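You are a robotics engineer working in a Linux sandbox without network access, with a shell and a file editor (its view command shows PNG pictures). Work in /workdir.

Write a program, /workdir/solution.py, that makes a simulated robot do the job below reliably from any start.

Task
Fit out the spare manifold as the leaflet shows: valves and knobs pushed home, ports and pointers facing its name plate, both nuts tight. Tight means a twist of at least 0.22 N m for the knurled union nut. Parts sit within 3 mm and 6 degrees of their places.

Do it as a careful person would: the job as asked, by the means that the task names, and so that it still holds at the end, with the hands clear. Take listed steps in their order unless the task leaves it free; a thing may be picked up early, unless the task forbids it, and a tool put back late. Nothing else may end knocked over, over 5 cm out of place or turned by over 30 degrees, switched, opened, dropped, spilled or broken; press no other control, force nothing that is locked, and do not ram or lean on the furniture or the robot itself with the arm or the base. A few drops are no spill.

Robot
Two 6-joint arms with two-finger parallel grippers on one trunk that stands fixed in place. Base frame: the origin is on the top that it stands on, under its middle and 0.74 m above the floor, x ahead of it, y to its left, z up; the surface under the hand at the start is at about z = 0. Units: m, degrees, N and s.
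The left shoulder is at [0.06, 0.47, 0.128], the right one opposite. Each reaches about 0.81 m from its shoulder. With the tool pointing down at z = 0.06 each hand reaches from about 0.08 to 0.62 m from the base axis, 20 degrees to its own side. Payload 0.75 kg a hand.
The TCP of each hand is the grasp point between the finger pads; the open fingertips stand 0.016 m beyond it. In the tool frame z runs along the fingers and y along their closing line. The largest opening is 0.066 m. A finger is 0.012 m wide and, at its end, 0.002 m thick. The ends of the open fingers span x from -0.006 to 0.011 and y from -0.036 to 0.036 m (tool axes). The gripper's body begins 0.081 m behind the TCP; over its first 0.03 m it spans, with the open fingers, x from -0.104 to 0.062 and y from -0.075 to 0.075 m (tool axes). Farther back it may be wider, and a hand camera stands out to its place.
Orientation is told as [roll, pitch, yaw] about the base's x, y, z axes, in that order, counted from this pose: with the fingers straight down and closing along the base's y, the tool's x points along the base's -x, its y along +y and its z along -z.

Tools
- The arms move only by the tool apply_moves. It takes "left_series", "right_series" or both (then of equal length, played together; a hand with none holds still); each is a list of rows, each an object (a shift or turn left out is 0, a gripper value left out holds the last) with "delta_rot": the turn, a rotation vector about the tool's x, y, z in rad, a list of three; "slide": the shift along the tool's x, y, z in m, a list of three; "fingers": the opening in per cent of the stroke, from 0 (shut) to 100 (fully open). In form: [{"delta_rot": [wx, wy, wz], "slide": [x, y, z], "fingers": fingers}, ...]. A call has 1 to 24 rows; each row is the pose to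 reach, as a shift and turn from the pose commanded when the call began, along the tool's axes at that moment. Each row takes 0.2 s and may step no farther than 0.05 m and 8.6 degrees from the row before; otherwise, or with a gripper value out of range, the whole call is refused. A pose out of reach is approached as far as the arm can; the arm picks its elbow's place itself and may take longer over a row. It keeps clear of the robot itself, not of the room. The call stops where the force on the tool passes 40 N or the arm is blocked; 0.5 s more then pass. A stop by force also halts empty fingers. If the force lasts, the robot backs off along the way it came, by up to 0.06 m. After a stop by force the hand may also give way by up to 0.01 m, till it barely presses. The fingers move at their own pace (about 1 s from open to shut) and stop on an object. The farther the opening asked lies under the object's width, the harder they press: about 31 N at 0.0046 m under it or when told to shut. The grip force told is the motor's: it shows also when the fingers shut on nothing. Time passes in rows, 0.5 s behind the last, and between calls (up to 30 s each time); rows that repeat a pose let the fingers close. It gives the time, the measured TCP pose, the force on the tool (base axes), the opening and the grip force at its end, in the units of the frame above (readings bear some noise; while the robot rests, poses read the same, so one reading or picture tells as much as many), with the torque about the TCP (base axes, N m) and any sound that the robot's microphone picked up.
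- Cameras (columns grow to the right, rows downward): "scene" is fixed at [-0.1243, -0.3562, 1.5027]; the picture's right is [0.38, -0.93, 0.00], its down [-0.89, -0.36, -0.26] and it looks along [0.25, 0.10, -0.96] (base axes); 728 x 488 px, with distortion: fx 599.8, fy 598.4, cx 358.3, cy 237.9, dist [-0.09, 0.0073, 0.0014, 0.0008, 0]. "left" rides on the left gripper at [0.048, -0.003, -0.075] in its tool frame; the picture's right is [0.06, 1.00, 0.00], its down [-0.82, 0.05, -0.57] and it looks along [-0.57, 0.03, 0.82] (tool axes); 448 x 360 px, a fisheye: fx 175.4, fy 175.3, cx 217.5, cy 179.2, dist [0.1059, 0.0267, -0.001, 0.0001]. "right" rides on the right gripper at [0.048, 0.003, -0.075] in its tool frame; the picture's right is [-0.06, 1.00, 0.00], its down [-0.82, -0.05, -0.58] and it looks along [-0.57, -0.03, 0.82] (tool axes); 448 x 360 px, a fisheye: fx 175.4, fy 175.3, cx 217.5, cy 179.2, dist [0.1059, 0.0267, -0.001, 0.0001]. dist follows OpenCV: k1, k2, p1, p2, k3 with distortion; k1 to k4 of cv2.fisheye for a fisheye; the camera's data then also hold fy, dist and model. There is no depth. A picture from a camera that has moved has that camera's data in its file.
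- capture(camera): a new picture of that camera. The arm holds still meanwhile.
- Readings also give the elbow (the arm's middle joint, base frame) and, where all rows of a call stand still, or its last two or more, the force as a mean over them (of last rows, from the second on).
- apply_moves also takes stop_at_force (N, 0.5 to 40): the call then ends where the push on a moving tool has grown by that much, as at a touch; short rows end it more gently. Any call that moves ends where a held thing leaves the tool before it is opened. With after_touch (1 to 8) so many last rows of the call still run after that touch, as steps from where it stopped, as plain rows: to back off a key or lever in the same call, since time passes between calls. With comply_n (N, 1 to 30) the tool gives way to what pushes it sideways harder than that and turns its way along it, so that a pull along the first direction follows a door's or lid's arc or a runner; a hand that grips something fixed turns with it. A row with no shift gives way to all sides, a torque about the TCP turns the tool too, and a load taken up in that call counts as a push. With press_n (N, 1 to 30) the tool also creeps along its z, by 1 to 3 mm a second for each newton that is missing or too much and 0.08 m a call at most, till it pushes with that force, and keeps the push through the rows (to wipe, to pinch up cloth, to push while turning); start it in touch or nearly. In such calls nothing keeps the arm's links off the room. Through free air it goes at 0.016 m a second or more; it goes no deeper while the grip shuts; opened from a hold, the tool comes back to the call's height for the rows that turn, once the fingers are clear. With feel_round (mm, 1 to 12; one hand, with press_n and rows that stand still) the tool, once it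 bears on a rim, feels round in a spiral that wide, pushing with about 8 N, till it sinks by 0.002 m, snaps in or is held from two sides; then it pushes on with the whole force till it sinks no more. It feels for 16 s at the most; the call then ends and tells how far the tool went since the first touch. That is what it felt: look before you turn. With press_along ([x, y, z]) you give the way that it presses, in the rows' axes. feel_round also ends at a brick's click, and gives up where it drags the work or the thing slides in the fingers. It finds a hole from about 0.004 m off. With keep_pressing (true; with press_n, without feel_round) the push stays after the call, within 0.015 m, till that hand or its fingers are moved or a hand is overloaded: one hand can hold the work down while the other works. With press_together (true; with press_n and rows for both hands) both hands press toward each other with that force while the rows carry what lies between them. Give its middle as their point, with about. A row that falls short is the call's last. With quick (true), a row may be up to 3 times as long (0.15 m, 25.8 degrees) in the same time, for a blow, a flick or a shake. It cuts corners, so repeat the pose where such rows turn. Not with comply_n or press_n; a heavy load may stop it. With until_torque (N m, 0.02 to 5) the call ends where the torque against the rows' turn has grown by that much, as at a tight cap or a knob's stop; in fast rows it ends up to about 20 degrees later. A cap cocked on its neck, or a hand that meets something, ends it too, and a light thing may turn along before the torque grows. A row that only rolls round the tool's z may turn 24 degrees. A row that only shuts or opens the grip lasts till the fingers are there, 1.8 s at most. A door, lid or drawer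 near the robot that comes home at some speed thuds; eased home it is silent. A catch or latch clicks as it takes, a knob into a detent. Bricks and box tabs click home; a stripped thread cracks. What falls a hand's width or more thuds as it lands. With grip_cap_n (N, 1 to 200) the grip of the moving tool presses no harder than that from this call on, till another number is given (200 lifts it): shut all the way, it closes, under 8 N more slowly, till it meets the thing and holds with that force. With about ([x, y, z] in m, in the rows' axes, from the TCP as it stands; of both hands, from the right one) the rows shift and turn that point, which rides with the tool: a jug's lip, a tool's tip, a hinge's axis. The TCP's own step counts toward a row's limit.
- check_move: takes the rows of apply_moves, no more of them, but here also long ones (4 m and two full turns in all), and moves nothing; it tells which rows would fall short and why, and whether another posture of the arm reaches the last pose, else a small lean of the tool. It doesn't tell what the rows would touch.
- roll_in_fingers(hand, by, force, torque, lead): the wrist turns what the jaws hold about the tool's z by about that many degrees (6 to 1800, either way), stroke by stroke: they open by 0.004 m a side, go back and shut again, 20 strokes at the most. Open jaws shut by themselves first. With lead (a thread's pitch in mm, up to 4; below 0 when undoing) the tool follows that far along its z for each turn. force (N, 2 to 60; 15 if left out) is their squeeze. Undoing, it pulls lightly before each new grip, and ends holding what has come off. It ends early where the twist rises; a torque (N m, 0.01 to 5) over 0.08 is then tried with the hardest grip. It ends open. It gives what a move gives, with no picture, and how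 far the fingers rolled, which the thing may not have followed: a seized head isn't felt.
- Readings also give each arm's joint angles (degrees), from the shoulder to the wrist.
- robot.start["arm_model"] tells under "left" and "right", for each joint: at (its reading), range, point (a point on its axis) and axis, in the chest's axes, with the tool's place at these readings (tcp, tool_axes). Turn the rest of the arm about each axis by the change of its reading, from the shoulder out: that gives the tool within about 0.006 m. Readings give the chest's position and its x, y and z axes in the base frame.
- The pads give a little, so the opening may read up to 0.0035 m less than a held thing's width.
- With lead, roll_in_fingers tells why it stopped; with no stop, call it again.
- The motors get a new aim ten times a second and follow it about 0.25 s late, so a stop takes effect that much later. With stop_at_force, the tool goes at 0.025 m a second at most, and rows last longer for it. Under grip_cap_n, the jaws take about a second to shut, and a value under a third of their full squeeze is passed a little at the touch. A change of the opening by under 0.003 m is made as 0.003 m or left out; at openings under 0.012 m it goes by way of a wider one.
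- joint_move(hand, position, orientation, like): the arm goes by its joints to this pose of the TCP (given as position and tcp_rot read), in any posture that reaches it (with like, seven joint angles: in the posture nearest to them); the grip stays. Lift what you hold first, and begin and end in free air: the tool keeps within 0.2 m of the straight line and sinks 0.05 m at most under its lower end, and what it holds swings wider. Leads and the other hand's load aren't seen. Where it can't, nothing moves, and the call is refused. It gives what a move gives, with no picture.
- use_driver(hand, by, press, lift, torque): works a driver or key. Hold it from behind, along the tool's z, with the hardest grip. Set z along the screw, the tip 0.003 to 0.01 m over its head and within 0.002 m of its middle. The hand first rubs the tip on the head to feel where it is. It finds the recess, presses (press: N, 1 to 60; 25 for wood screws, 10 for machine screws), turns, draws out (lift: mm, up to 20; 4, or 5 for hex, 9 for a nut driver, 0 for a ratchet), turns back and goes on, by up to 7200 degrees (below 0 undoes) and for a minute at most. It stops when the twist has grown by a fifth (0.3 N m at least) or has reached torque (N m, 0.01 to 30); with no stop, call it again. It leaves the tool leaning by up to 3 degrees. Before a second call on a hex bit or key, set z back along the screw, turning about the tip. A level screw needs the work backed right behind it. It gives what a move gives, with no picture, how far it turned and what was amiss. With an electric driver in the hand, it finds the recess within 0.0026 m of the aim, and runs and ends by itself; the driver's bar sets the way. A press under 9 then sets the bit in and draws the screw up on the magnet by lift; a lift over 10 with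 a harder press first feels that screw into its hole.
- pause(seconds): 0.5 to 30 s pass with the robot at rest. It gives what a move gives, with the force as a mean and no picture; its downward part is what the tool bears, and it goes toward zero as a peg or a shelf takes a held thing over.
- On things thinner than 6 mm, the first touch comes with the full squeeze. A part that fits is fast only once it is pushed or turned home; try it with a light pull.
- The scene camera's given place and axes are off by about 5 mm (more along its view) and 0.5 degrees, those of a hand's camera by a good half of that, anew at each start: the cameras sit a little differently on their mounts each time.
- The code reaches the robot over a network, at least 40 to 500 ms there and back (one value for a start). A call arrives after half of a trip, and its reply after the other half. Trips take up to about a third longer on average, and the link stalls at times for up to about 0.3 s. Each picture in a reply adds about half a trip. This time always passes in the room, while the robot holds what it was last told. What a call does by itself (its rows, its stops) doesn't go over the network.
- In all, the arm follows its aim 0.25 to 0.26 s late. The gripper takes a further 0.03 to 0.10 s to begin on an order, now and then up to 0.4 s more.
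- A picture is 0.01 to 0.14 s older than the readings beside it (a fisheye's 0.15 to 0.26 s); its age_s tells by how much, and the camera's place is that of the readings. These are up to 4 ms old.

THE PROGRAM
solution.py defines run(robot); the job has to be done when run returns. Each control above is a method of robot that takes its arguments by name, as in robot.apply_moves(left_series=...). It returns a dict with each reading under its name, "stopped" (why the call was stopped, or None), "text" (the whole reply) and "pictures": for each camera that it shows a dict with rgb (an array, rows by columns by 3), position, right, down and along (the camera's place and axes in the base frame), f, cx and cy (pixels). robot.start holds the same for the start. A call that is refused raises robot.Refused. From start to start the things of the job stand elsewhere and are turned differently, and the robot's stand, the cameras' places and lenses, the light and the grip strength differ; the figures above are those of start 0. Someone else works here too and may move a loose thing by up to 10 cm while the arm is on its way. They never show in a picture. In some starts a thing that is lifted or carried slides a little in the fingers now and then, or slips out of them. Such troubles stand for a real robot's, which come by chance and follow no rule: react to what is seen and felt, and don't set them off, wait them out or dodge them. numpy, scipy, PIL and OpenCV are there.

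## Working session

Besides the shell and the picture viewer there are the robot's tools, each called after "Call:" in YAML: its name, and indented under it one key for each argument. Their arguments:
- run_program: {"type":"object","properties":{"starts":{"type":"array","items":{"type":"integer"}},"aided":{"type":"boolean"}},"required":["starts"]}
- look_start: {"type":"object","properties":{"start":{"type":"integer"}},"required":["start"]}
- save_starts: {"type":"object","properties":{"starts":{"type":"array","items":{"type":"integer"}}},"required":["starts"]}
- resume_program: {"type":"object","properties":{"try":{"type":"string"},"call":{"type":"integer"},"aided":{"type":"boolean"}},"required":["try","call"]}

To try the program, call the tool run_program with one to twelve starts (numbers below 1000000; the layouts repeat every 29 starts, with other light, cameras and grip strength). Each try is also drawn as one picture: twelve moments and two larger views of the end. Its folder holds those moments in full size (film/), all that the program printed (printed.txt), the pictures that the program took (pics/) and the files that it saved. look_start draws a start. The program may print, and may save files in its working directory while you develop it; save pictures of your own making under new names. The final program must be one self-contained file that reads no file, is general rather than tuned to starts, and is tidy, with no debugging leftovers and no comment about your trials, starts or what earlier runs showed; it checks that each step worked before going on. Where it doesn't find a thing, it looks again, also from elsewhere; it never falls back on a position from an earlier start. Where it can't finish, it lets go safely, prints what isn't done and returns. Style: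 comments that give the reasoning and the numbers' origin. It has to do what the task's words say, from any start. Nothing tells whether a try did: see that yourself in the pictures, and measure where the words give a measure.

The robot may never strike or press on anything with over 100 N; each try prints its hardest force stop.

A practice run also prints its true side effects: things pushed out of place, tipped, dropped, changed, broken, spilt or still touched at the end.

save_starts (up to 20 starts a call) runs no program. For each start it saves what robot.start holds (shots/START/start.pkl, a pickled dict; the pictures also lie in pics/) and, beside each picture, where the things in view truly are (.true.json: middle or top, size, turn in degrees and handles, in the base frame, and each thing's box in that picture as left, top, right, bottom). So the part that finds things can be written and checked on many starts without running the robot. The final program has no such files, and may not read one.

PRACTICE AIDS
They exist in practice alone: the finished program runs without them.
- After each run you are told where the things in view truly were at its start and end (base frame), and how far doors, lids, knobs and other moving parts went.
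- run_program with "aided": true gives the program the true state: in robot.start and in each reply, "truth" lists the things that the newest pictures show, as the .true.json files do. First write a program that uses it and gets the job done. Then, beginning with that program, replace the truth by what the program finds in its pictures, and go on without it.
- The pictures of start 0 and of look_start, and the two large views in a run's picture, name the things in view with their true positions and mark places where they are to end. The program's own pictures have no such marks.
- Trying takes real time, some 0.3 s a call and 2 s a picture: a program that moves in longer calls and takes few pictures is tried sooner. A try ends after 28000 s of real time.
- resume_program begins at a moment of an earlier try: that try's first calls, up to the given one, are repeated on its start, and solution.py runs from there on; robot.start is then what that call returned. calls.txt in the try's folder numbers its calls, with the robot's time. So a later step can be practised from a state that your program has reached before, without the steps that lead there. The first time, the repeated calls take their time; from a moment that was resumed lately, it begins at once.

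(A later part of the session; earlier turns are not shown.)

```bash
cd /workdir && cat src/a_geom.py src/b_shape.py
```

```text
import functools
import itertools

import cv2
import numpy as np

cv2.setNumThreads(1)

MM = 1e-3
DEG = np.pi / 180
EX, EY, EZ = np.eye(3)


# ---------------------------------------------------------------------------------------------
# Geometry. A pose is a 4 x 4 matrix; a step is a shift and a rotation vector, six numbers.
# ---------------------------------------------------------------------------------------------

def norm(v):
    return np.linalg.norm(v, axis=-1)


def unit(v):
    return v / np.maximum(norm(v), 1e-12)[..., None]


def rot(vector):
    """The rotation matrix of a rotation vector."""
    return cv2.Rodrigues(np.asarray(vector, float))[0]


def sine_vector(R):
    """The axis of a rotation times the sine of its angle."""
    return (R[..., [2, 0, 1], [1, 2, 0]] - R[..., [1, 2, 0], [2, 0, 1]]) / 2


def rotvec(R):
    """The rotation vector of a rotation matrix."""
    angle = np.arctan2(norm(sine_vector(R)), (np.trace(R) - 1) / 2)
    return unit(sine_vector(R)) * angle if angle < 3 else cv2.Rodrigues(np.array(R))[0].ravel()


def about(axis, angles):
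    """Rotations about x, y or z (0, 1, 2) for an array of angles."""
    R = np.zeros(np.shape(angles) + (3, 3))
    i, j = (axis + 1) % 3, (axis + 2) % 3
    R[..., axis, axis] = 1
    R[..., i, i] = R[..., j, j] = np.cos(angles)
    R[..., j, i], R[..., i, j] = np.sin(angles), -np.sin(angles)
    return R


def pose(R=np.eye(3), p=(0, 0, 0)):
    """A pose, or an array of them."""
    T = np.zeros(np.broadcast_shapes(np.shape(R)[:-2], np.shape(p)[:-1]) + (4, 4))
    T[..., :3, :3], T[..., :3, 3], T[..., 3, 3] = R, p, 1
    return T


def shift(x=0.0, y=0.0, z=0.0):
    return pose(p=np.stack(np.broadcast_arrays(x, y, z), -1))


def yaw(angles):
    return pose(about(2, angles))


def pitch(angles):
    return pose(about(1, angles))


def inv(T):
    R = np.swapaxes(T[..., :3, :3], -1, -2)
    return pose(R, -(R @ T[..., :3, 3:])[..., 0])


def apply(T, points):
    """Points given in the axes of pose T, in the outer axes."""
    return np.asarray(points) @ T[:3, :3].T + T[:3, 3]


def nudged(T, step):
    """T after a step in its own axes."""
    return T @ pose(rot(step[3:]), step[:3])


def step_between(A, B):
    """The step for which nudged(A, step) is B."""
    D = inv(A) @ B
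    return np.r_[D[:3, 3], rotvec(D[:3, :3])]


def carry(T):
    """The matrix that turns a step in the axes of pose T into the same motion in the outer axes."""
    R, p = T[:3, :3], T[:3, 3]
    return np.block([[R, np.cross(np.eye(3), p) @ R], [np.zeros((3, 3)), R]])


def spread_of(mm, degrees):
    """Six standard deviations of a step."""
    return np.r_[np.broadcast_to(mm, 3) * MM, np.broadcast_to(degrees, 3) * DEG]


def known_to(mm, degrees, T=np.eye(4)):
    """The information matrix of a thing at pose T whose place is known so well in the outer axes."""
    return carry(T).T @ np.diag(spread_of(mm, degrees) ** -2) @ carry(T)


def swing(a, b):
    """The smallest rotation that takes direction a to direction b."""
    normal = np.cross(a, b)
    if norm(normal) < 1e-9:
        return np.eye(3) if a @ b > 0 else rot(unit(np.cross(a, EX if abs(a[0]) < 0.9 else EY)) * np.pi)
    return rot(unit(normal) * np.arctan2(norm(normal), a @ b))


def angle_between(a, b):
    return np.arctan2(norm(np.cross(a, b)), np.sum(a * b, -1))


def wrap(angle):
    return (angle + np.pi) % (2 * np.pi) - np.pi


def heading(v):
    return np.arctan2(v[..., 1], v[..., 0])


def ramp(x, low, high):
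    """0 at low, rising to 1 at high."""
    return np.clip((x - low) / (high - low), 0, 1)
# ---------------------------------------------------------------------------------------------
# Shapes: unions of cone frusta and boxes, which can tell their visible edges and what they hide.
# ---------------------------------------------------------------------------------------------

STEEL, DARK, RED, BLUE, CREAM = range(5)   # paints


class Shape:
    """Built from sizes in mm; everything it returns is in m, in the shape's own axes."""

    def __init__(self, spacing=1.0):
        self.spacing = spacing
        self.cones = np.zeros((0, 17))     # rotation (9), origin (3), r0, z0, r1, z1, paint
        self.boxes = np.zeros((0, 7))      # middle (3), half sizes (3), paint
        self.marks = np.zeros((0, 13))     # fixed edge points: place, tangent, two face normals, paint

    def _mark(self, points, tangents, normal_a, normal_b, paint):
        columns = np.broadcast_arrays(points * MM, tangents, normal_a, normal_b)
        self.marks = np.vstack([self.marks, np.c_[np.hstack(columns), np.full(len(points), paint)]])
        return self

    def circle(self, r, z, at=(0, 0, 0), R=np.eye(3), normals=((0, 1), (0, 1)), paint=STEEL):
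        """A round edge; normals are those of its two faces as (outward, upward)."""
        n = max(8, int(2 * np.pi * r / self.spacing))
        phi = np.arange(n) * 2 * np.pi / n
        out = np.c_[np.cos(phi), np.sin(phi), np.zeros(n)] @ R.T
        faces = [a * out + b * R[:, 2] for a, b in normals]
        return self._mark(at + r * out + z * R[:, 2], np.cross(R[:, 2], out), *faces, paint)

    def line(self, a, b, normal_a=EZ, normal_b=EZ, paint=STEEL):
        a, b = np.array(a, float), np.array(b, float)
        n = max(2, int(norm(b - a) / self.spacing))
        return self._mark(a + (np.arange(n)[:, None] + 0.5) / n * (b - a), unit(b - a), normal_a, normal_b, paint)

    def rectangle(self, low, high, z):
        corners = [(low[0], low[1], z), (high[0], low[1], z), (high[0], high[1], z), (low[0], high[1], z)]
        for a, b in zip(corners, corners[1:] + corners[:1]):
            self.line(a, b)
        return self

    def lathe(self, profile, at=(0, 0, 0), R=np.eye(3), paint=STEEL):
        """A turned body about z from (radius, height) corners, listed from the bottom up."""
        corners = np.array([(0, profile[0][1]), *profile, (0, profile[-1][1])], float)
        normals = unit(np.diff(corners, axis=0)[:, ::-1] * [1, -1])
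        for i, (r, z) in enumerate(corners[1:-1]):
            self.circle(r, z, at, R, normals[i:i + 2], paint)
        for a, b in zip(corners, corners[1:]):
            if b[1] > a[1]:
                self.cones = np.vstack([self.cones, np.r_[R.ravel(), np.r_[at, a, b] * MM, paint]])
        return self

    def rod(self, a, b, r):
        return self.lathe([(r, 0), (r, norm(b - a))], a, swing(EZ, unit(b - a)))

    def bulk(self, low, high, paint=STEEL):
        """A box that takes up room but shows no edges."""
        self.boxes = np.vstack([self.boxes, np.r_[np.add(low, high) / 2 * MM, np.subtract(high, low) / 2 * MM, paint]])
        return self

    def box(self, low, high, paint=STEEL):
        middle, half = np.add(low, high) / 2, np.subtract(high, low) / 2
        for along, u, v in ((EX, EY, EZ), (EY, EZ, EX), (EZ, EX, EY)):
            for su, sv in itertools.product((1, -1), repeat=2):
                c = middle + (su * u + sv * v) * half
                self.line(c - along * half, c + along * half, su * u, sv * v, paint)
        return self.bulk(low, high, paint)

    def _frusta(self):
        return self.cones[:, :9].reshape(-1, 3, 3), self.cones[:, 9:12], *self.cones[:, 12:].T

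    def _outlines(self, eye):
        """Points on the lines along which the frusta turn away from the eye."""
        R, origin, r0, z0, r1, z1, paint = self._frusta()
        e = np.einsum('mij,mi->mj', R, eye - origin)
        slope = (r1 - r0) / (z1 - z0)
        cosine = (r0 + slope * (e[:, 2] - z0)) / np.maximum(np.hypot(e[:, 0], e[:, 1]), 1e-9)
        counts = np.where(abs(cosine) < 0.98, np.round((z1 - z0) / (self.spacing * MM)), 0).astype(int)
        m = np.repeat(np.arange(len(counts)), counts)
        part = (np.arange(len(m)) - (np.cumsum(counts) - counts)[m] + 0.5) / counts[m]
        m, part, side = np.r_[m, m], np.r_[part, part], np.repeat([1, -1], len(m))
        phi = heading(e[m]) + side * np.arccos(cosine[m])
        out, up = np.cos(phi)[:, None] * R[m, :, 0] + np.sin(phi)[:, None] * R[m, :, 1], R[m, :, 2]
        rise, k = (part * (z1 - z0)[m])[:, None], slope[m, None]
        points = origin[m] + (r0[m, None] + k * rise) * out + (z0[m, None] + rise) * up
        return points, unit(up + k * out), unit(out - k * up), paint[m]

    def edges(self, eye):
        """Edge points that face the eye: places, tangents, outward normals (0 at creases), paints."""
        P, a, b = self.marks[:, :3], self.marks[:, 6:9], self.marks[:, 9:12]
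        sight = unit(eye - P)
        fa, fb = np.sum(a * sight, 1), np.sum(b * sight, 1)
        outline = fa * fb < 0
        # A blunt crease, or one on a dark thing, shows too little contrast to be of use.
        crisp = (np.sum(a * b, 1) < 0.65) & (self.marks[:, 12] != DARK)
        keep = (np.maximum(fa, fb) > 0) & (outline | crisp | np.all(a == b, 1))
        fixed = P[keep], self.marks[keep, 3:6], ((a + b) * outline[:, None])[keep], self.marks[keep, 12]
        return [np.concatenate(pair) for pair in zip(fixed, self._outlines(eye))]

    def depths(self, eye, directions, grow=0.0):
        """How far along each ray it enters each frustum and box, grown by that much; inf for a miss."""
        R, origin, r0, z0, r1, z1, _ = self._frusta()
        ex, ey, ez = np.einsum('mij,mi->jm', R, eye - origin)
        dx, dy, dz = (directions @ R[:, :, i].T for i in range(3))
        dz = np.where(abs(dz) < 1e-9, 1e-9, dz)
        ta, tb = (z0 - max(grow, 0) - ez) / dz, (z1 + max(grow, 0) - ez) / dz
        near, away = np.maximum(np.minimum(ta, tb), 0), np.maximum(ta, tb)
        slope = (r1 - r0) / (z1 - z0)
        radius, widening = r0 + grow + slope * (ez - z0), slope * dz
        # Inside the endless cone, a t^2 + 2 b t + c is negative.
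        a, b = dx * dx + dy * dy - widening ** 2, dx * ex + dy * ey - radius * widening
        c = ex * ex + ey * ey - radius ** 2
        root = b * b - a * c
        side = np.where(root > 0, c / (np.sqrt(abs(root)) - b + 1e-15), -1)
        entry = np.where((a * near + 2 * b) * near + c < 0, near, side)
        found = [np.where((near <= entry) & (entry < away), entry, np.inf)]
        safe = np.where(abs(directions) < 1e-9, 1e-9, directions)
        for box in self.boxes:
            middle, half = (box[:3] - eye) / safe, (box[3:6] + grow) / abs(safe)
            entry = np.maximum((middle - half).max(1), 0)
            found.append(np.where(entry < (middle + half).min(1), entry, np.inf))
        return np.column_stack(found)

    def paints_seen(self, eye, directions):
        """The paint that each ray meets first; -1 for a miss."""
        depths = self.depths(eye, directions)
        paints = np.r_[self.cones[:, -1], self.boxes[:, -1]].astype(int)
        return np.where(np.isfinite(depths.min(1)), paints[depths.argmin(1)], -1)

    def distances(self, points):
        """How far each point lies outside each frustum and box (below 0: inside)."""
        R, origin, r0, z0, r1, z1, _ = self._frusta()
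        x, y, z = (points @ R[:, :, i].T - np.sum(origin * R[:, :, i], 1) for i in range(3))
        slope = (r1 - r0) / (z1 - z0)
        side = (np.sqrt(x * x + y * y) - r0 - slope * (np.clip(z, z0, z1) - z0)) / np.hypot(1, slope)
        ends = np.maximum(z0 - z, z - z1)
        found = [np.sqrt(np.maximum(side, 0) ** 2 + np.maximum(ends, 0) ** 2) + np.minimum(np.maximum(side, ends), 0)]
        for box in self.boxes:
            beyond = abs(points - box[:3]) - box[3:6]
            found.append(norm(np.maximum(beyond, 0)) + np.minimum(beyond.max(1), 0))
        return np.column_stack(found)

    def bounds(self):
        """The middle and the half sizes of a box round the shape."""
        middles, halves = self.boxes[:, :3], self.boxes[:, 3:6]
        points = np.vstack([self.marks[:, :3], middles - halves, middles + halves])
        return (points.min(0) + points.max(0)) / 2, np.ptp(points, axis=0) / 2

    def skin(self):
        """Points spread over the shape's surface, some 7 mm apart, each with its paint."""
        found = []
        for R, origin, r0, z0, r1, z1, paint in zip(*self._frusta()):
            for part in np.linspace(0, 1, int((z1 - z0) / (9 * MM)) + 2):
                r, z = r0 + part * (r1 - r0), z0 + part * (z1 - z0)
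                found += [(*(origin + R @ (r * np.cos(phi), r * np.sin(phi), z)), paint) for phi in np.arange(12) * 30 * DEG]
        for box in self.boxes:
            found += [(*(box[:3] + box[3:6] * signs), box[6]) for signs in itertools.product((-1, 0, 1), repeat=3)]
        found = np.array(found)
        found = found[self.distances(found[:, :3]).min(1) > -0.5 * MM]
        return found[np.unique(np.round(found[:, :3] / (4 * MM)), axis=0, return_index=True)[1]]


class Thing:
    """A shape at a pose."""

    def __init__(self, kind, shape, T):
        self.kind, self.shape, self.pose = kind, shape, T

    @property
    def middle(self):
        return apply(self.pose, self.shape.bounds[0])

    @property
    def radius(self):
        return norm(self.shape.bounds[1])

    def at(self, T):
        return Thing(self.kind, self.shape, T)


def first_hits(things, eye, rays, grow=0.0):
    """How far along each ray the nearest of the things lies; inf where it meets none."""
    found = np.full(len(rays), np.inf)
    for thing in things:
        way, radius = thing.middle - eye, thing.radius + 2 * abs(grow)
        near = np.flatnonzero(way @ way - np.maximum(rays @ way, 0) ** 2 < radius ** 2)
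        if len(near):
            R = thing.pose[:3, :3]
            depths = thing.shape.depths((eye - thing.pose[:3, 3]) @ R, rays[near] @ R, grow)
            found[near] = np.minimum(found[near], depths.min(1, initial=np.inf))
    return found


def hidden(things, eye, points, grow=0.0):
    """Which of the points the things hide from the eye."""
    return first_hits(things, eye, unit(points - eye), grow) < norm(points - eye) - 0.8 * MM


def gaps(spheres, things, far=0.02):
    """How far each sphere (x, y, z, radius) is from the bench top and the things, up to far."""
    flat = spheres.reshape(-1, 4)
    centres, radii = np.ascontiguousarray(flat[:, :3]), flat[:, 3]
    found = np.minimum(centres[:, 2] - radii, far)
    for thing in things:
        middle, half = thing.shape.bounds
        R, origin = thing.pose[:3, :3], thing.pose[:3, 3]
        near = np.arange(len(flat))
        for axis in (2, 0, 1):
            along = centres[near] @ R[:, axis] - origin @ R[:, axis]
            near = near[abs(along - middle[axis]) - half[axis] - radii[near] < found[near]]
        if len(near):
            distances = thing.shape.distances((centres[near] - origin) @ R).min(1)
            found[near] = np.minimum(found[near], distances - radii[near])
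    return found.reshape(spheres.shape[:-1])
```

```bash
cd /workdir && cat src/c_parts.py src/d_view.py
```

```text
# ---------------------------------------------------------------------------------------------
# The things of the job, in mm, as measured in close pictures. The bench frame has its origin
# under the middle of the manifold, y along it to the left, and the name plate towards -x.
# ---------------------------------------------------------------------------------------------

PORT_Y, PORT_TOP = 162.1, 90.0
SPIGOT_YS, COLLAR_TOP = (96, 32, -32, -96), 65.7
VALVE_LENGTH, STEM_LENGTH = 78, 20.8


def make_manifold():
    s = Shape(1.5).box((-44.3, -195.3, 0), (44.3, 195.3, 5.2), DARK).rectangle((-41.3, -65.1), (-28.7, 65.1), 5.6)
    s.lathe([(19.8, -187.5), (23.9, -182.4), (23.9, 182.4), (19.8, 187.5)], (0, 0, 38), about(0, -np.pi / 2))
    for side in (1, -1):
        s.box((-28, side * 129.2 - 8.2, 5.2), (28, side * 129.2 + 8.2, 35.5), DARK)
        at = (0, side * PORT_Y, 0)
        s.lathe([(13.7, 50), (13.7, 74.6), (14, 74.6), (14, PORT_TOP)], at).circle(9.2, PORT_TOP, at)
        s.circle(2.7, 5.2, (34, side * 183.2, 0)).circle(2.7, 5.2, (-34, side * 183.2, 0))     # screws
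    for y in SPIGOT_YS:
        s.lathe([(10.55, 50), (10.55, COLLAR_TOP), (6.27, COLLAR_TOP), (6.27, 85.5), (4.2, 88.3)], (0, y, 0))
    return s


def make_parts():
    ring = Shape(0.7).lathe([(7, -6), (7.6, -5.4), (7.6, 5.4), (7, 6)]).circle(5.7, 6).circle(5.7, -6, normals=((0, -1),) * 2)
    ring.lathe([(9, -2.5), (11.6, -2), (13, -0.6), (13, 0.6), (11.6, 2), (9, 2.5)], paint=RED)
    plug = Shape(0.7).lathe([(13.5, 0), (13.5, 5.9), (6.95, 5.9), (6.95, 39), (6, 40)], paint=RED)
    barbs = [(6.8, 15), (6.2, 22), (6.8, 22), (6.2, 29), (6.8, 29), (5.9, 40)]
    nipple = Shape(0.7).lathe([(13.5, 0), (13.5, 5.8), (6.8, 5.8), *barbs])
    nut = Shape(0.7).lathe([(20, 0), (20, 23), (18, 25)], paint=BLUE).circle(8.5, 25, paint=BLUE)
    nut.circle(14.5, 0, normals=((0, -1),) * 2, paint=BLUE)
    valve = Shape(1).lathe([(15, 0), (15, VALVE_LENGTH)], paint=DARK)
    valve.lathe([(14, 0), (14, 51.9)], (0, 0, 38), about(1, 63.1 * DEG), DARK)      # the side port, towards +x
    knob = Shape(0.7).lathe([(3.8, -STEM_LENGTH), (4.75, -19.8), (4.75, 0), (14.4, 0), (14.4, 12.6), (10, 17.7)], paint=CREAM)
    knob.box((10, -2.9, 1.5), (25.5, 2.9, 16.8), RED)                               # the pointer, towards +x
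    return {'ring': ring, 'plug': plug, 'nipple': nipple, 'nut': nut, 'valve': valve, 'knob': knob}


def make_scenery():
    """What else stands on the bench, each with how widely it is searched from there (mm in x and y, degrees)."""
    fittings = Shape(2).box((-125, -62, 0), (125, 62, 6)).box((23, -54.5, 6), (114, 54.5, 28.5))
    for y in (30, -30):
        fittings.lathe([(12, 6), (12, 15)], (-6, y, 0))
    pins = Shape(2).box((-110, -80, 0), (110, 80, 6))
    for x, y in itertools.product((-72, 28), (36, -36)):
        pins.lathe([(6, 6), (6, 21.5)], (x, y, 0))
    trap = Shape(2).box((-50, -86, 0), (50, 86, 6), DARK).box((-12, -58, 103), (12, 58, 115)).bulk((-36, -78, 6), (36, 78, 45))
    trap.bulk((-30, -50, 45), (30, 50, 100))
    for y in (44, -44):
        trap.lathe([(15, 115), (15, 133)], (0, y, 0), paint=DARK)
    # A leaflet's own z is its sheet's normal; the sheet leans back by 36 degrees over a stand.
    leaflet = Shape(3).rectangle((0, -210), (297, 210), 0).bulk((0, -210, -160), (327, 210, -0.5))
    leaning = pitch(-54 * DEG)
    return [(Thing('board', fittings, shift(0.055, 0.29)), (18, 22, 6)),
            (Thing('board', pins, shift(0.05, -0.315)), (22, 22, 8)),
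            (Thing('cartridge', Shape(1.5).lathe([(20, 0), (20, 55)]), shift(0, 0.42)), (25, 25, 1)),
            (Thing('trap', trap, shift(0, 0.57)), (20, 20, 4)),
            (Thing('leaflet', leaflet, shift(0.235, -0.01) @ leaning), (15, 70, 2.5)),
            (Thing('leaflet', leaflet, shift(0.24, 0.57) @ leaning), (15, 40, 2.5))]


MANIFOLD, SHAPES = Thing('manifold', make_manifold(), np.eye(4)), make_parts()
# ---------------------------------------------------------------------------------------------
# Pictures, and fitting a shape's edges to them.
# ---------------------------------------------------------------------------------------------

class View:
    """One picture with its lens. pose is the camera's: x right, y down, z along the view."""

    def __init__(self, picture):
        self.rgb = picture['rgb']
        u, _, v = np.linalg.svd(np.array([picture['right'], picture['down'], picture['along']], float).T)
        self.pose = pose(u @ v, picture['position'])
        self.focal = np.array([picture['f'], picture['fy']], np.float32)
        self.centre = np.array([picture['cx'], picture['cy']], np.float32)
        self.dist = [float(k) for k in picture['dist']]
        self.fisheye = picture['model'] == 'fisheye'
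        self.arms = []                                           # the arms as they stood in it
        self.clear = np.zeros(self.rgb.shape[:2], np.uint8)      # 1 where the room can be seen
        self.clear[3:-3, 3:-3] = 1
        if self.fisheye:                                         # black beyond 228 px from the middle
            rows, columns = np.indices(self.clear.shape)
            self.clear[np.hypot(columns - self.centre[0], rows - self.centre[1]) > 218] = 0

    @property
    def eye(self):
        return self.pose[:3, 3]

    def pixels(self, X):
        """Where points given in the camera's axes show."""
        x, y, z, k = X[..., 0], X[..., 1], X[..., 2], self.dist
        if self.fisheye:
            r = np.maximum(np.sqrt(x * x + y * y), 1e-9)
            t = np.arctan2(r, z)
            s = t * t
            scale = t * (1 + s * (k[0] + s * (k[1] + s * (k[2] + s * k[3])))) / r
            a, b = x * scale, y * scale
        else:
            x, y = x / z, y / z
            s = x * x + y * y
            scale = 1 + s * (k[0] + s * (k[1] + s * k[4]))
            a = x * scale + 2 * k[2] * x * y + k[3] * (s + 2 * x * x)
            b = y * scale + 2 * k[3] * x * y + k[2] * (s + 2 * y * y)
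        return np.stack([a, b], -1) * self.focal + self.centre

    def project(self, points):
        return self.pixels(apply(inv(self.pose), points))

    def rays(self, uv):
        """The directions, in the room, in which these pixels look."""
        m = (np.asarray(uv, float) - self.centre) / self.focal
        if self.fisheye:
            r = np.maximum(norm(m), 1e-9)[..., None]
            t = np.linspace(0, 1.5, 300)
            t = np.interp(r, t * np.polyval([*self.dist[3::-1], 1], t * t), t)
            X = np.concatenate([m / r * np.sin(t), np.cos(t)], -1)
        else:
            X = np.concatenate([m, np.ones_like(m[..., :1])], -1)
            for _ in range(6):
                X[..., :2] += m - (self.pixels(X) - self.centre) / self.focal
        return unit(X) @ self.pose[:3, :3].T

    def shows(self, uv):
        return sample(self.clear, uv, cv2.INTER_NEAREST) > 0

    @functools.lru_cache(maxsize=6)
    def slopes(self):
        """The slopes of the light across and down, and the gain that turns them into grey levels.
        The lens blurs light, not grey levels, so only the squared picture is steepest at an edge's true place."""
        light = cv2.GaussianBlur(np.square(self.rgb, dtype=np.float32), (0, 0), 0.6)
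        gain = 0.5 / np.sqrt(light @ np.full(3, 1 / 3, np.float32) + 100)
        return cv2.Scharr(light, -1, 1, 0, scale=1 / 32), cv2.Scharr(light, -1, 0, 1, scale=1 / 32), gain

    def tones(self):
        """Logarithms of red over green, blue over green and brightness, counted from the grey bench."""
        r, g, b = cv2.split(np.log(cv2.GaussianBlur(self.rgb.astype(np.float32), (0, 0), 0.5) + 6))
        bright = (self.clear > 0) & (g >= np.percentile(g[self.clear > 0][::7], 40))
        # The colour casts stay within these bounds; the blue board and the green table don't.
        grey = bright & (abs(b - r) < 0.27) & (r + b - 2 * g > -0.2)
        return [tone - np.median(tone[grey if grey.any() else bright][::7]) for tone in (r - g, b - g, g)]

    def paints(self):
        """For each paint and pixel, how well the two agree (0 to 255); steel has no colour of its own."""
        red, blue, light = self.tones()
        is_red = ramp(red, 0.15, 0.35) * ramp(blue + 1.3 * red, -0.2, 0)
        is_blue = ramp(blue - red, 0.55, 0.75)
        is_cream = ramp(-blue, 0.06, 0.13) * ramp(blue, -0.7, -0.5) * ramp(red, -0.1, -0.04) * (1 - is_red)
        is_dark = ramp(-light, 0.7, 1.1) * ramp(abs(blue - red), 0.35, 0.2)
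        layers = [is_dark, is_red, is_blue, is_cream]
        return (255 * np.array([1 - np.max(layers, 0), *layers])).astype(np.uint8)

    def paint_at(self, paint, uv):
        return sample(self.paints[paint], uv) / np.float32(255)


def sample(image, uv, how=cv2.INTER_LINEAR):
    """The image's values at an array of pixel places of any shape; 0 outside."""
    flat = np.asarray(uv, np.float32).reshape(-1, 2)
    padded = np.zeros((len(flat) // 256 + 1, 256, 2), np.float32)
    padded.reshape(-1, 2)[:len(flat)] = flat.clip(-9, 9999)
    values = cv2.remap(image, padded, None, how).reshape(-1, *image.shape[2:])
    return values[:len(flat)].reshape(np.shape(uv)[:-1] + image.shape[2:])


class Edges:
    """The edges of a thing that a view should show, and the image edges near each."""

    def __init__(self, view, thing, others=(), gap=2.0):
        self.view, self.to_camera = view, inv(view.pose) @ thing.pose
        P, tangents, outward, paint = thing.shape.edges(inv(self.to_camera)[:3, 3])
        uv, in_room = view.pixels(apply(self.to_camera, P)), apply(thing.pose, P)
        keep = np.flatnonzero(view.shows(uv))
        keep = keep[~hidden([thing], view.eye, in_room[keep], -0.25 * MM)]
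        keep = keep[np.unique(np.floor(uv[keep] / gap) @ [1, 4096], return_index=True)[1]]
        keep = keep[~hidden([*others, *view.arms], view.eye, in_room[keep], 1.2 * MM)]
        self.points, self.paint, self.uv = P[keep], paint[keep].astype(int), uv[keep]
        self.outline = np.any(outward[keep] != 0, 1)
        # How each point's pixel moves with the point, along the thing's three axes.
        moved = view.pixels(apply(self.to_camera, self.points[:, None] + 1e-5 * np.eye(3)))
        motion = (moved - self.uv[:, None]) / 1e-5
        self.normals = unit(np.einsum('ni,nij->nj', tangents[keep], motion))[:, ::-1] * [1, -1]
        across = np.einsum('nij,nj->ni', motion, self.normals)
        side = np.where(np.sum(across * outward[keep], 1) < 0, -1, 1)[:, None]
        self.normals *= side
        self.jacobian = np.c_[across, np.cross(self.points, across)] * side    # px across the edge for a unit step

    def search(self, reach, count=4):
        """The strongest image edges within reach across each edge: offsets (px) and strengths (0 to 1)."""
        offsets = np.arange(-reach - 0.5, reach + 0.75, 0.5)
        uv = self.uv[:, None] + offsets[:, None] * self.normals[:, None]
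        gx, gy, gain = (sample(image, uv, cv2.INTER_CUBIC) for image in self.view.slopes())
        across = np.sum((gx * self.normals[:, :1, None] + gy * self.normals[:, 1:, None]) ** 2, -1) / 3
        aligned = across / (np.sum(gx * gx + gy * gy, -1) / 3 + 1e-6)
        g = np.sqrt(across)
        before, here, after = g[:, :-2], g[:, 1:-1], g[:, 2:]
        # Grain makes slopes of 1 to 2 grey levels a pixel; from 10 on an edge counts nearly in full.
        contrast = (here * gain[:, 1:-1]) ** 2
        strength = contrast / (contrast + 5.0 ** 2) * aligned[:, 1:-1] ** 3
        strength *= (here >= before) & (here > after) & self.view.shows(uv[:, 1:-1])
        places = offsets[1:-1] + 0.25 * (before - after) / np.minimum(before - 2 * here + after, -1e-6)
        best = np.argsort(-strength, 1)[:, :count]
        strength = np.take_along_axis(strength, best, 1)
        return np.where(strength > 0, np.take_along_axis(places, best, 1), 0), strength

    def by_colour(self, offsets):
        """Rates image edges: a painted part's outline has that paint inside, and less of it outside."""
        weights = np.ones(offsets.shape)
        for paint in set(self.paint[self.outline]) - {STEEL}:
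            these = self.outline & (self.paint == paint)
            uv, normals = self.uv[these, None], self.normals[these, None]
            inside, outside = (self.view.paint_at(paint, uv + (offsets[these, :, None] + px) * normals) for px in (-1.7, 2.2))
            weights[these] = 0.1 + 0.9 * ramp(inside - outside, 0, 0.4)
        return weights


EDGE_NOISE = 1.2   # px; some 0.3 px at each point, but neighbours err alike


def fit(views, thing, stiffness, reaches=(8, 4, 2), others=(), prior=None):
    """A copy of the thing, moved till its edges lie on those of the pictures.

    stiffness is the information matrix of the pose prior (the thing's if left out), in its own axes.
    The copy tells the share of its edge points that found an edge, and the pictures' information matrix.
    """
    prior = thing.pose if prior is None else prior
    thing = thing.at(thing.pose)
    for reach in reaches:
        thing.share, thing.information, gathered = 0.0, np.zeros((6, 6)), []
        for view in views:
            edges = Edges(view, thing, others, gap=2.0 if reach < 5 else 3.0)
            if len(edges.points) >= 8:
                offsets, strength = edges.search(reach)
                if thing.kind in SHAPES:
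                    strength *= edges.by_colour(offsets)
                gathered.append((edges.jacobian, offsets, strength))
        if not gathered:
            break
        J, offsets, strength = (np.concatenate(arrays) for arrays in zip(*gathered))
        pull, step = stiffness @ step_between(thing.pose, prior), np.zeros(6)
        # Each point is drawn to the image edges near it, within a window that narrows as the pose settles.
        for sigma in np.geomspace(reach / 2, max(0.5, reach / 5), 8):
            likely = strength * np.exp(-0.5 * ((offsets - (J @ step)[:, None]) / sigma) ** 2)
            total = likely.sum(1)
            found, sure = (likely * offsets).sum(1) / (total + 1e-12), total / (total + 0.12)
            weight = sure / max(EDGE_NOISE, sigma) ** 2
            thing.information = J.T @ (J * weight[:, None])
            step = np.linalg.solve(thing.information + stiffness, J.T @ (weight * found) + pull)
        thing.pose, thing.share = nudged(thing.pose, step), sure.mean()
    return thing


def edge_maps(view):
    """For eight directions, how near each pixel is to an edge across that direction."""
    gx, gy, gain = view.slopes()
    xx, xy, yy = ((a * b) @ np.full(3, 1 / 3, np.float32) * gain ** 2 for a, b in ((gx, gx), (gx, gy), (gy, gy)))
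    maps = []
    for phi in np.arange(8) * np.pi / 8:
        c, s = np.float32(np.cos(phi)), np.float32(np.sin(phi))
        across = c * c * xx + 2 * c * s * xy + s * s * yy
        strength = across / (across + 6.0 ** 2) * np.square(np.square(across / (xx + yy + 1e-6))) * view.clear
        maps.append(cv2.GaussianBlur(cv2.dilate(strength, np.ones((3, 3))), (0, 0), 2))
    return np.array(maps)


def sweep(views, thing, pivot, spread, others=(), count=3000):
    """Copies of the thing worth fitting, best first: it is tried at random steps of that spread in the axes of pivot."""
    prepared = []
    for view in views:
        edges = Edges(view, thing, others, gap=7.0)
        bins = np.round(heading(edges.normals) * 8 / np.pi).astype(int) % 8
        # Long parallel edges would outvote the few that fix the place along them.
        weight = (np.bincount(bins, minlength=8)[bins] + 10.0) ** -0.5
        prepared.append((view, apply(inv(pivot) @ thing.pose, edges.points), bins, weight, edge_maps(view)))

    def rate(steps):
        poses = pose(about(2, steps[:, 5]) @ about(1, steps[:, 4]) @ about(0, steps[:, 3]), steps[:, :3])
        score = 0
        for view, points, bins, weight, maps in prepared:
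            T = (inv(view.pose) @ pivot @ poses).astype(np.float32)
            uv = view.pixels(points.astype(np.float32) @ T[:, :3, :3].transpose(0, 2, 1) + T[:, None, :3, 3])
            uv = np.round(uv.clip(0, np.float32(maps.shape[:0:-1]) - 1)).astype(int)
            score = score + maps[bins, uv[..., 1], uv[..., 0]] @ weight
        return score, poses

    random = np.random.default_rng(0)
    steps = random.normal(size=(count, 6)) * spread
    steps = steps[np.argsort(-np.concatenate([rate(some)[0] for some in np.array_split(steps, count // 500)]))[:8]]
    for scale in (0.25, 0.12, 0.06):
        tries = steps[:, None] + random.normal(size=(len(steps), 60, 6)) * spread * scale
        tries[:, 0] = steps
        steps = tries[np.arange(len(steps)), rate(tries.reshape(-1, 6))[0].reshape(len(steps), -1).argmax(1)]
    scores, poses = rate(steps)
    return [thing.at(pivot @ T @ inv(pivot) @ thing.pose) for T in poses[np.argsort(-scores)]]


def best_of(fitted):
    return max(fitted, key=lambda thing: thing.share)


def loosely(thing, mm, degrees):
    """The information matrix for a thing whose middle and turn are known so well in the room's axes."""
    return known_to(mm, degrees, shift(*-thing.middle) @ thing.pose)
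```

```bash
cd /workdir && cat src/e_arm.py
```

```text
# ---------------------------------------------------------------------------------------------
# The arms: kinematics, calibration on the manifold, and moves that allow for the joints' friction.
# ---------------------------------------------------------------------------------------------

UPPER_ARM, FOREARM, HAND = np.array([0.05955, 0, 0.3]), 0.3, 0.1997        # from robot.start['arm_model']
# The joints' ranges, narrowed by the 5 degrees that a reading may be off and away from the
# stretched elbow and the straight wrist, where small moves of the tool need large ones of the joints.
LOWEST, HIGHEST = np.array([-165, -95, 16, -150, 14, -168]) * DEG, np.array([165, 64, 168, 150, 120, 168]) * DEG
# Each joint stays put till its command leads it by this much; the shoulder and elbow also sag.
SLACK = np.array([0.1, 0.85, 0.42, 0.2, 0.22, 0.17]) * DEG
SAG = np.array([0, -0.6, -0.3, 0, 0, 0]) * DEG
FULL_OPENING = 0.0659
CAMERA_MOUNTS = {'left': pose(rot(np.array([-28.14, -26.45, 83.64]) * DEG), (0.04774, -0.0029, -0.075)),
                 'right': pose(rot(np.array([-26.88, -28.6, 90.19]) * DEG), (0.04774, 0.003, -0.075))}
# A finger's corners in tool axes (mm, y from its pad): the two of its tip, and up its two sharp edges.
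FINGER_CORNERS = np.array([(9.06, 0.03, 16.3), (-1.1, -0.1, 16.1), (19.75, 24.26, -38), (-27.42, 7.33, -55)])
FINGER_OUTLINE = np.array([(9.3, -0.3, 16.6), (-1.3, -0.4, 16.4), (-27.4, 7, -55), (-25, 6, -80), (-20, 35, -80),
                           (20, 35, -80), (21, 27, -62), (26, 26, -58), (27, 24, -46), (19.8, 24.5, -38)])
PAD_X, TIP_Z = 4.0, 16.4                     # mm; the middle of a fingertip's edge, in tool axes
# The gripper's body, its cameras and the wrist, as spheres in tool axes, with 5 mm to spare.
BODY = np.array([(x, y, -96, 20) for x in (-15, 15) for y in range(-60, 61, 20)]
                + [(x, y, -96, 20) for x in (-89, -65, -40) for y in (-15, 15)]
                + [(48, 0, -88, 24), (-70, 0, -125, 37), (0, 0, -130, 50), (0, 0, -170, 47), (0, 0, -200, 47)]) * MM


def links(q):
    """For arrays of joint angles: the elbow, the wrist and the tool's pose, counted from the shoulder."""
    q = np.moveaxis(q, -1, 0)
    R = about(2, q[0]) @ about(1, q[1])
    elbow = R @ UPPER_ARM
    R = R @ about(1, q[2] - np.pi / 2)
    wrist = elbow + FOREARM * R[..., 0]
    R = R @ about(0, q[3]) @ about(1, q[4]) @ about(0, q[5]) @ about(1, np.pi / 2)
    return elbow, wrist, pose(R, wrist + HAND * R[..., 2])


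def forward(q):
    return links(q)[2]


def inverse(T):
    """The joint angles, elbow up, for arrays of tool poses; out of reach the arm is stretched."""
    x, y, z = np.moveaxis(T[..., :3, 3] - HAND * T[..., :3, 2], -1, 0)
    out, upper = np.hypot(x, y), norm(UPPER_ARM)
    span = np.hypot(out, z)
    rise = np.arctan2(z, out) + np.arccos(np.clip((upper ** 2 + span ** 2 - FOREARM ** 2) / (2 * upper * span), -1, 1))
    waist, shoulder = np.arctan2(y, x), np.arctan2(UPPER_ARM[2], UPPER_ARM[0]) - rise
    dip = np.arctan2(upper * np.sin(rise) - z, out - upper * np.cos(rise))
    M = about(1, -dip) @ about(2, -waist) @ T[..., :3, :3] @ about(1, -np.pi / 2)
    return np.stack([waist, shoulder, dip - shoulder + np.pi / 2, np.arctan2(M[..., 1, 0], -M[..., 2, 0]),
                     np.arccos(np.clip(M[..., 0, 0], -1, 1)), np.arctan2(M[..., 0, 1], M[..., 0, 2])], -1)


def joint_margin(q):
    return np.minimum(q - LOWEST, HIGHEST - q).min(-1)


def strain(q):
    """What a posture costs: little in the middle of the ranges, inf outside them. A nearly
    stretched arm is the least exact, and its friction reads as up to 27 N."""
    margin = joint_margin(q)
    cost = ramp(margin, 14 * DEG, 0) + 2 * ramp(q[..., 2], 42 * DEG, 16 * DEG) + 0.2 * abs(q[..., 3])
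    return np.where(margin < 0, np.inf, cost)


def upright_tool(x, y, z, turned=0.0):
    """The tool's pose with the fingers straight down; unturned, its camera is on the robot's side."""
    return shift(x, y, z) @ yaw(turned) @ pitch(np.pi)


def finger_edges(width):
    s = Shape(1.0)
    for side in (1, -1):
        a, b, c, d = (FINGER_CORNERS + [0, width / MM / 2, 0]) * [1, side, 1]
        for start, end, first, last in ((a, b, 0.12, 0.88), (b, d, 0.03, 0.95), (a, c, 0.03, 0.9)):
            s.line(start + first * (end - start), start + last * (end - start), EX - EZ, EX - EZ)
    return s


# Points on one finger in tool axes (mm, y from its pad); it widens and thickens from the tip on.
FINGER = np.array([(x, y, TIP_Z - back, 0) for back in (0, 4, 8, 13, 19, 26, 34, 43, 54, 66, 80)
                   for x in np.linspace(-1.3 - 0.366 * back, 9.3 + 0.2 * back, 3 if back < 30 else 4)
                   for y in (0.1 * back, 2 + 0.42 * min(back, 60))])


def fingers_at(width):
    """Both fingers as spheres without radius, for an opening or an array of them."""
    one = FINGER * MM + np.multiply.outer(width, [0, 0.5, 0, 0])[..., None, :]
    return np.concatenate([one, one * [1, -1, 1, 1]], -2)


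def placed(T, spheres):
    """Spheres given in the axes of each of the poses T, in the outer axes."""
    centres = spheres[..., :3] @ np.swapaxes(T[..., :3, :3], -1, -2) + T[..., None, :3, 3]
    return np.concatenate([centres, np.broadcast_to(spheres[..., 3:], centres.shape[:-1] + (1,))], -1)


class Link:
    """The line to the robot; it keeps the newest readings."""

    def __init__(self, robot):
        self.robot, self.readings = robot, robot.start

    def call(self, name, **arguments):
        self.readings = getattr(self.robot, name)(**arguments)
        return self.readings

    def picture(self, camera):
        return self.robot.capture(camera=camera)['pictures'][camera]


class Arm:
    """One arm. Its poses and joint angles are the true ones, in the bench frame, unless named as read."""

    def __init__(self, link, name):
        self.link, self.name, self.side = link, name, 1 if name == 'left' else -1
        self.shoulder_read = np.array([0.06, 0.47 * self.side, 0.1281])
        self.base = np.eye(4)                    # the robot's base in the bench frame
        self.errors = np.zeros(15)               # of the joints (6), the shoulder's place (3), the camera (6)
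        self.sightings = []
        self.sag = SAG.copy()
        self.aim = forward(self.read + SAG)      # the commanded pose, which the robot doesn't tell
        self.load = None                         # the part in the fingers, at its pose in tool axes
        # The fingers show in every picture, and so tell how the camera really sits on the hand.
        view = View(link.robot.start['pictures'][name])
        view.pose = CAMERA_MOUNTS[name]
        fingers = Thing('fingers', finger_edges(self.width), np.eye(4))
        self.mount = inv(fit([view], fingers, known_to(2.5, 0.2), (16, 10, 6, 4, 2, 2)).pose) @ CAMERA_MOUNTS[name]

    def reading(self, what):
        return np.array(self.link.readings[f'{self.name}_{what}'], float)

    @property
    def width(self):
        return float(self.reading('width'))

    @property
    def read(self):
        """The joint angles as read; the tool's pose gives them finer than their own readings do."""
        a, b, c = self.reading('tcp_rot') * DEG
        R = about(2, c) @ about(1, b) @ about(0, a) @ about(1, np.pi)
        return inverse(pose(R, self.reading('position') - self.shoulder_read))

    @property
    def q(self):
        return self.read + self.errors[:6]

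    @property
    def shoulder(self):
        return self.base @ shift(*self.shoulder_read + self.errors[6:9])

    @property
    def tool(self):
        return self.shoulder @ forward(self.q)

    def solve(self, T):
        return inverse(inv(self.shoulder) @ T)

    # ----- the room that it takes up

    def foot(self):
        shape = Shape(40).lathe([(111, 0), (111, 22), (72, 22), (72, 175)])
        return Thing('arm', shape, self.base @ shift(*self.shoulder_read[:2]))

    def body(self, with_hand):
        """The links as they stand now, generously."""
        elbow, wrist, T = links(self.q)
        shape = Shape(40).rod(-0.15 * elbow / MM, 1.15 * elbow / MM, 68).rod(elbow / MM, wrist / MM, 52)
        if with_hand:
            shape.lathe([(50, -240), (112, -150), (112, -78), (70, -60), (42, 18)], T[:3, 3] / MM, T[:3, :3])
        return Thing('arm', shape, self.shoulder)

    def room_at(self, q, width, things, load=None):
        """How far the arm at these joint angles, with this load (spheres in tool axes), keeps off the things and itself."""
        elbow, wrist, T = links(q)
        rigid = BODY if load is None else np.concatenate([np.broadcast_to(BODY, load.shape[:-2] + BODY.shape), load], -2)
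        forearm = wrist[..., None, :] + np.array([0.2, 0.45, 0.7])[:, None] * (elbow - wrist)[..., None, :]
        hand = np.concatenate([placed(T, fingers_at(width)), placed(T, rigid)], -2)
        spheres = np.concatenate([hand, np.concatenate([forearm, np.full(forearm.shape[:-1] + (1,), 0.05)], -1)], -2)
        along = np.clip(hand[..., :3] @ elbow[..., None] / (UPPER_ARM @ UPPER_ARM), 0, 1)
        upper_arm = (norm(hand[..., :3] - along * elbow[..., None, :]) - hand[..., 3]).min(-1) - 0.06
        return np.minimum(gaps(placed(self.shoulder, spheres), things).min(-1), upper_arm)

    # ----- seeing

    def cameras(self, read, errors):
        """The camera's poses for arrays of readings (second index) and of errors (first index)."""
        tools = shift(*(self.shoulder_read + errors[:, None, 6:9]).transpose(2, 0, 1)) @ forward(read + errors[:, None, :6])
        return self.base @ tools @ np.array([nudged(self.mount, e[9:]) for e in errors])[:, None]

    def place_camera(self, view):
        view.pose = self.cameras(view.read[None], self.errors[None])[0, 0]

    def look(self):
        """A picture from this hand, with the fingers masked; the arm must have come to rest."""
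        view = View(self.link.picture(self.name))
        view.arm, view.read, view.arms = self, self.read, [self.body(with_hand=False)]
        self.place_camera(view)
        view.clear[338:] = 0                     # the palm
        for side in (1, -1):
            corners = (FINGER_OUTLINE * MM + EY * self.width / 2) * [1, side, 1]
            outline = np.linspace(corners, np.roll(corners, -1, 0), 8, axis=1).reshape(-1, 3)
            uv = np.round(view.pixels(apply(inv(nudged(self.mount, self.errors[9:])), outline))).astype(np.int32)
            cv2.fillPoly(view.clear, [uv], 0)
            cv2.polylines(view.clear, [uv], True, 0, 6)
        return view

    def calibrate(self, view, seen):
        """Take in how this view showed the manifold, and solve for the arm's errors anew."""
        camera = inv(seen.pose) @ view.pose
        covariance = np.linalg.inv(carry(camera).T @ seen.information @ carry(camera) + known_to(50, 20))
        # The model of constant joint errors holds to about 0.5 mm and 0.15 degrees.
        covariance += np.diag(spread_of(0.5, 0.15) ** 2)
        self.sightings.append((view.read, camera, np.linalg.cholesky(np.linalg.inv(covariance)).T))
        del self.sightings[10:-24]               # the survey's, which lie wide apart, and the newest stay
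        read, cameras, weights = (np.array(column) for column in zip(*self.sightings))
        expected = np.r_[np.full(6, 2.5 * DEG), np.full(3, 10 * MM), spread_of(0.4, 0.15)]
        for _ in range(4):                       # Gauss-Newton, in units of the expected errors, soft on outliers
            D = inv(cameras) @ self.cameras(read, self.errors + np.vstack([np.zeros(15), np.diag(expected) / 100]))
            misfits = (weights @ np.concatenate([D[..., :3, 3], sine_vector(D[..., :3, :3])], -1)[..., None]).reshape(16, -1)
            J = (misfits[1:] - misfits[0]) * 100
            trust = J / np.hypot(1, misfits[0] / 2)
            self.errors = self.errors - expected * np.linalg.solve(trust @ J.T + np.eye(15), trust @ misfits[0] + self.errors / expected)
        self.place_camera(view)

    # ----- moving

    def send(self, aims, width=None, **options):
        """Command these poses, one a row; gives why the robot stopped, or None."""
        for first in range(0, len(aims), 24):
            steps = [step_between(self.aim, aim) for aim in aims[first:first + 24]]
            rows = [{'slide': step[:3].tolist(), 'delta_rot': step[3:].tolist()} for step in steps]
            if width is not None:
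                rows[0]['fingers'] = float(np.clip(100 * width / FULL_OPENING, 0, 100))
            stopped = self.link.call('apply_moves', **{f'{self.name}_series': rows}, **options)['stopped']
            if stopped:                          # the robot then holds the place that it has reached
                self.aim = forward(self.read)
                return stopped
            self.aim = nudged(self.aim, steps[-1])
        return None

    def follow(self, joints, width=None, rest=0, free=True):
        """Go through these joint angles, each command leading its joint by just its slack.
        free tells that the hand will touch nothing; rest adds rows that stand still."""
        start, lead, commands = self.read, np.zeros(6), [inverse(self.aim)]
        goals = np.array(joints) - self.errors[:6]
        for goal, step in zip(goals, np.diff([start, *goals], axis=0)):
            lead = np.clip(lead + step / (0.1 * DEG), -1, 1)
            command = goal + self.sag + lead * SLACK
            jump = step_between(forward(commands[-1]), forward(command))
            rows = max(norm(jump[:3]) / 0.045, norm(jump[3:]) / (8 * DEG))
            commands.extend(np.linspace(commands[-1], command, int(rows) + 2)[1:])
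        stopped = self.send(forward(np.array(commands[1:] + commands[-1:] * rest)), width)
        if free and not stopped:
            # A joint that has moved trails by its whole slack, which tells where the middle of that lies.
            lag, moved = commands[-1] - self.read, abs(self.read - start) > 0.15 * DEG
            shown = lag - lead * SLACK
            self.sag = np.where(moved & (abs(lead) == 1), 0.3 * self.sag + 0.7 * shown,
                                np.clip(self.sag, lag - SLACK, lag + SLACK))
        return stopped

    def line(self, goal, pace=0.02, **options):
        """Take the tool straight to the goal, by at most pace a row."""
        start = self.tool
        step = step_between(start, goal)
        rows = int(max(norm(step[:3]) / pace, norm(step[3:]) / (6 * DEG))) + 1
        poses = np.array([nudged(start, step * (i + 1) / rows) for i in range(rows)])
        return self.follow(self.solve(poses), **options)

    def swing_to(self, q, **options):
        """Turn all joints evenly to the angles q, at 0.2 m/s at most."""
        return self.follow(between(self.q, q, 0.04, 7.5 * DEG)[1:], **options)

    def grip(self, width, **options):
        return self.send([self.aim], width, **options)

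    def jump_to(self, position):
        """Go through free air to this place of the base frame, fingers down; that also tells the commanded pose."""
        self.link.call('joint_move', hand=self.name, position=list(position), orientation=[0, 0, 0])
        self.aim, self.sag = upright_tool(*(position - self.shoulder_read)), SAG.copy()


def between(a, b, pace, angle):
    """Joint angles from a to b, so close that the tool shifts and turns by no more than that between them."""
    poses = forward(np.linspace(a, b, 9))
    steps = inv(poses[:-1]) @ poses[1:]
    turned = np.arccos(np.clip((np.trace(steps[:, :3, :3], axis1=1, axis2=2) - 1) / 2, -1, 1))
    return np.linspace(a, b, int(8 * max(norm(steps[:, :3, 3]).max() / pace, turned.max() / angle)) + 2)
```

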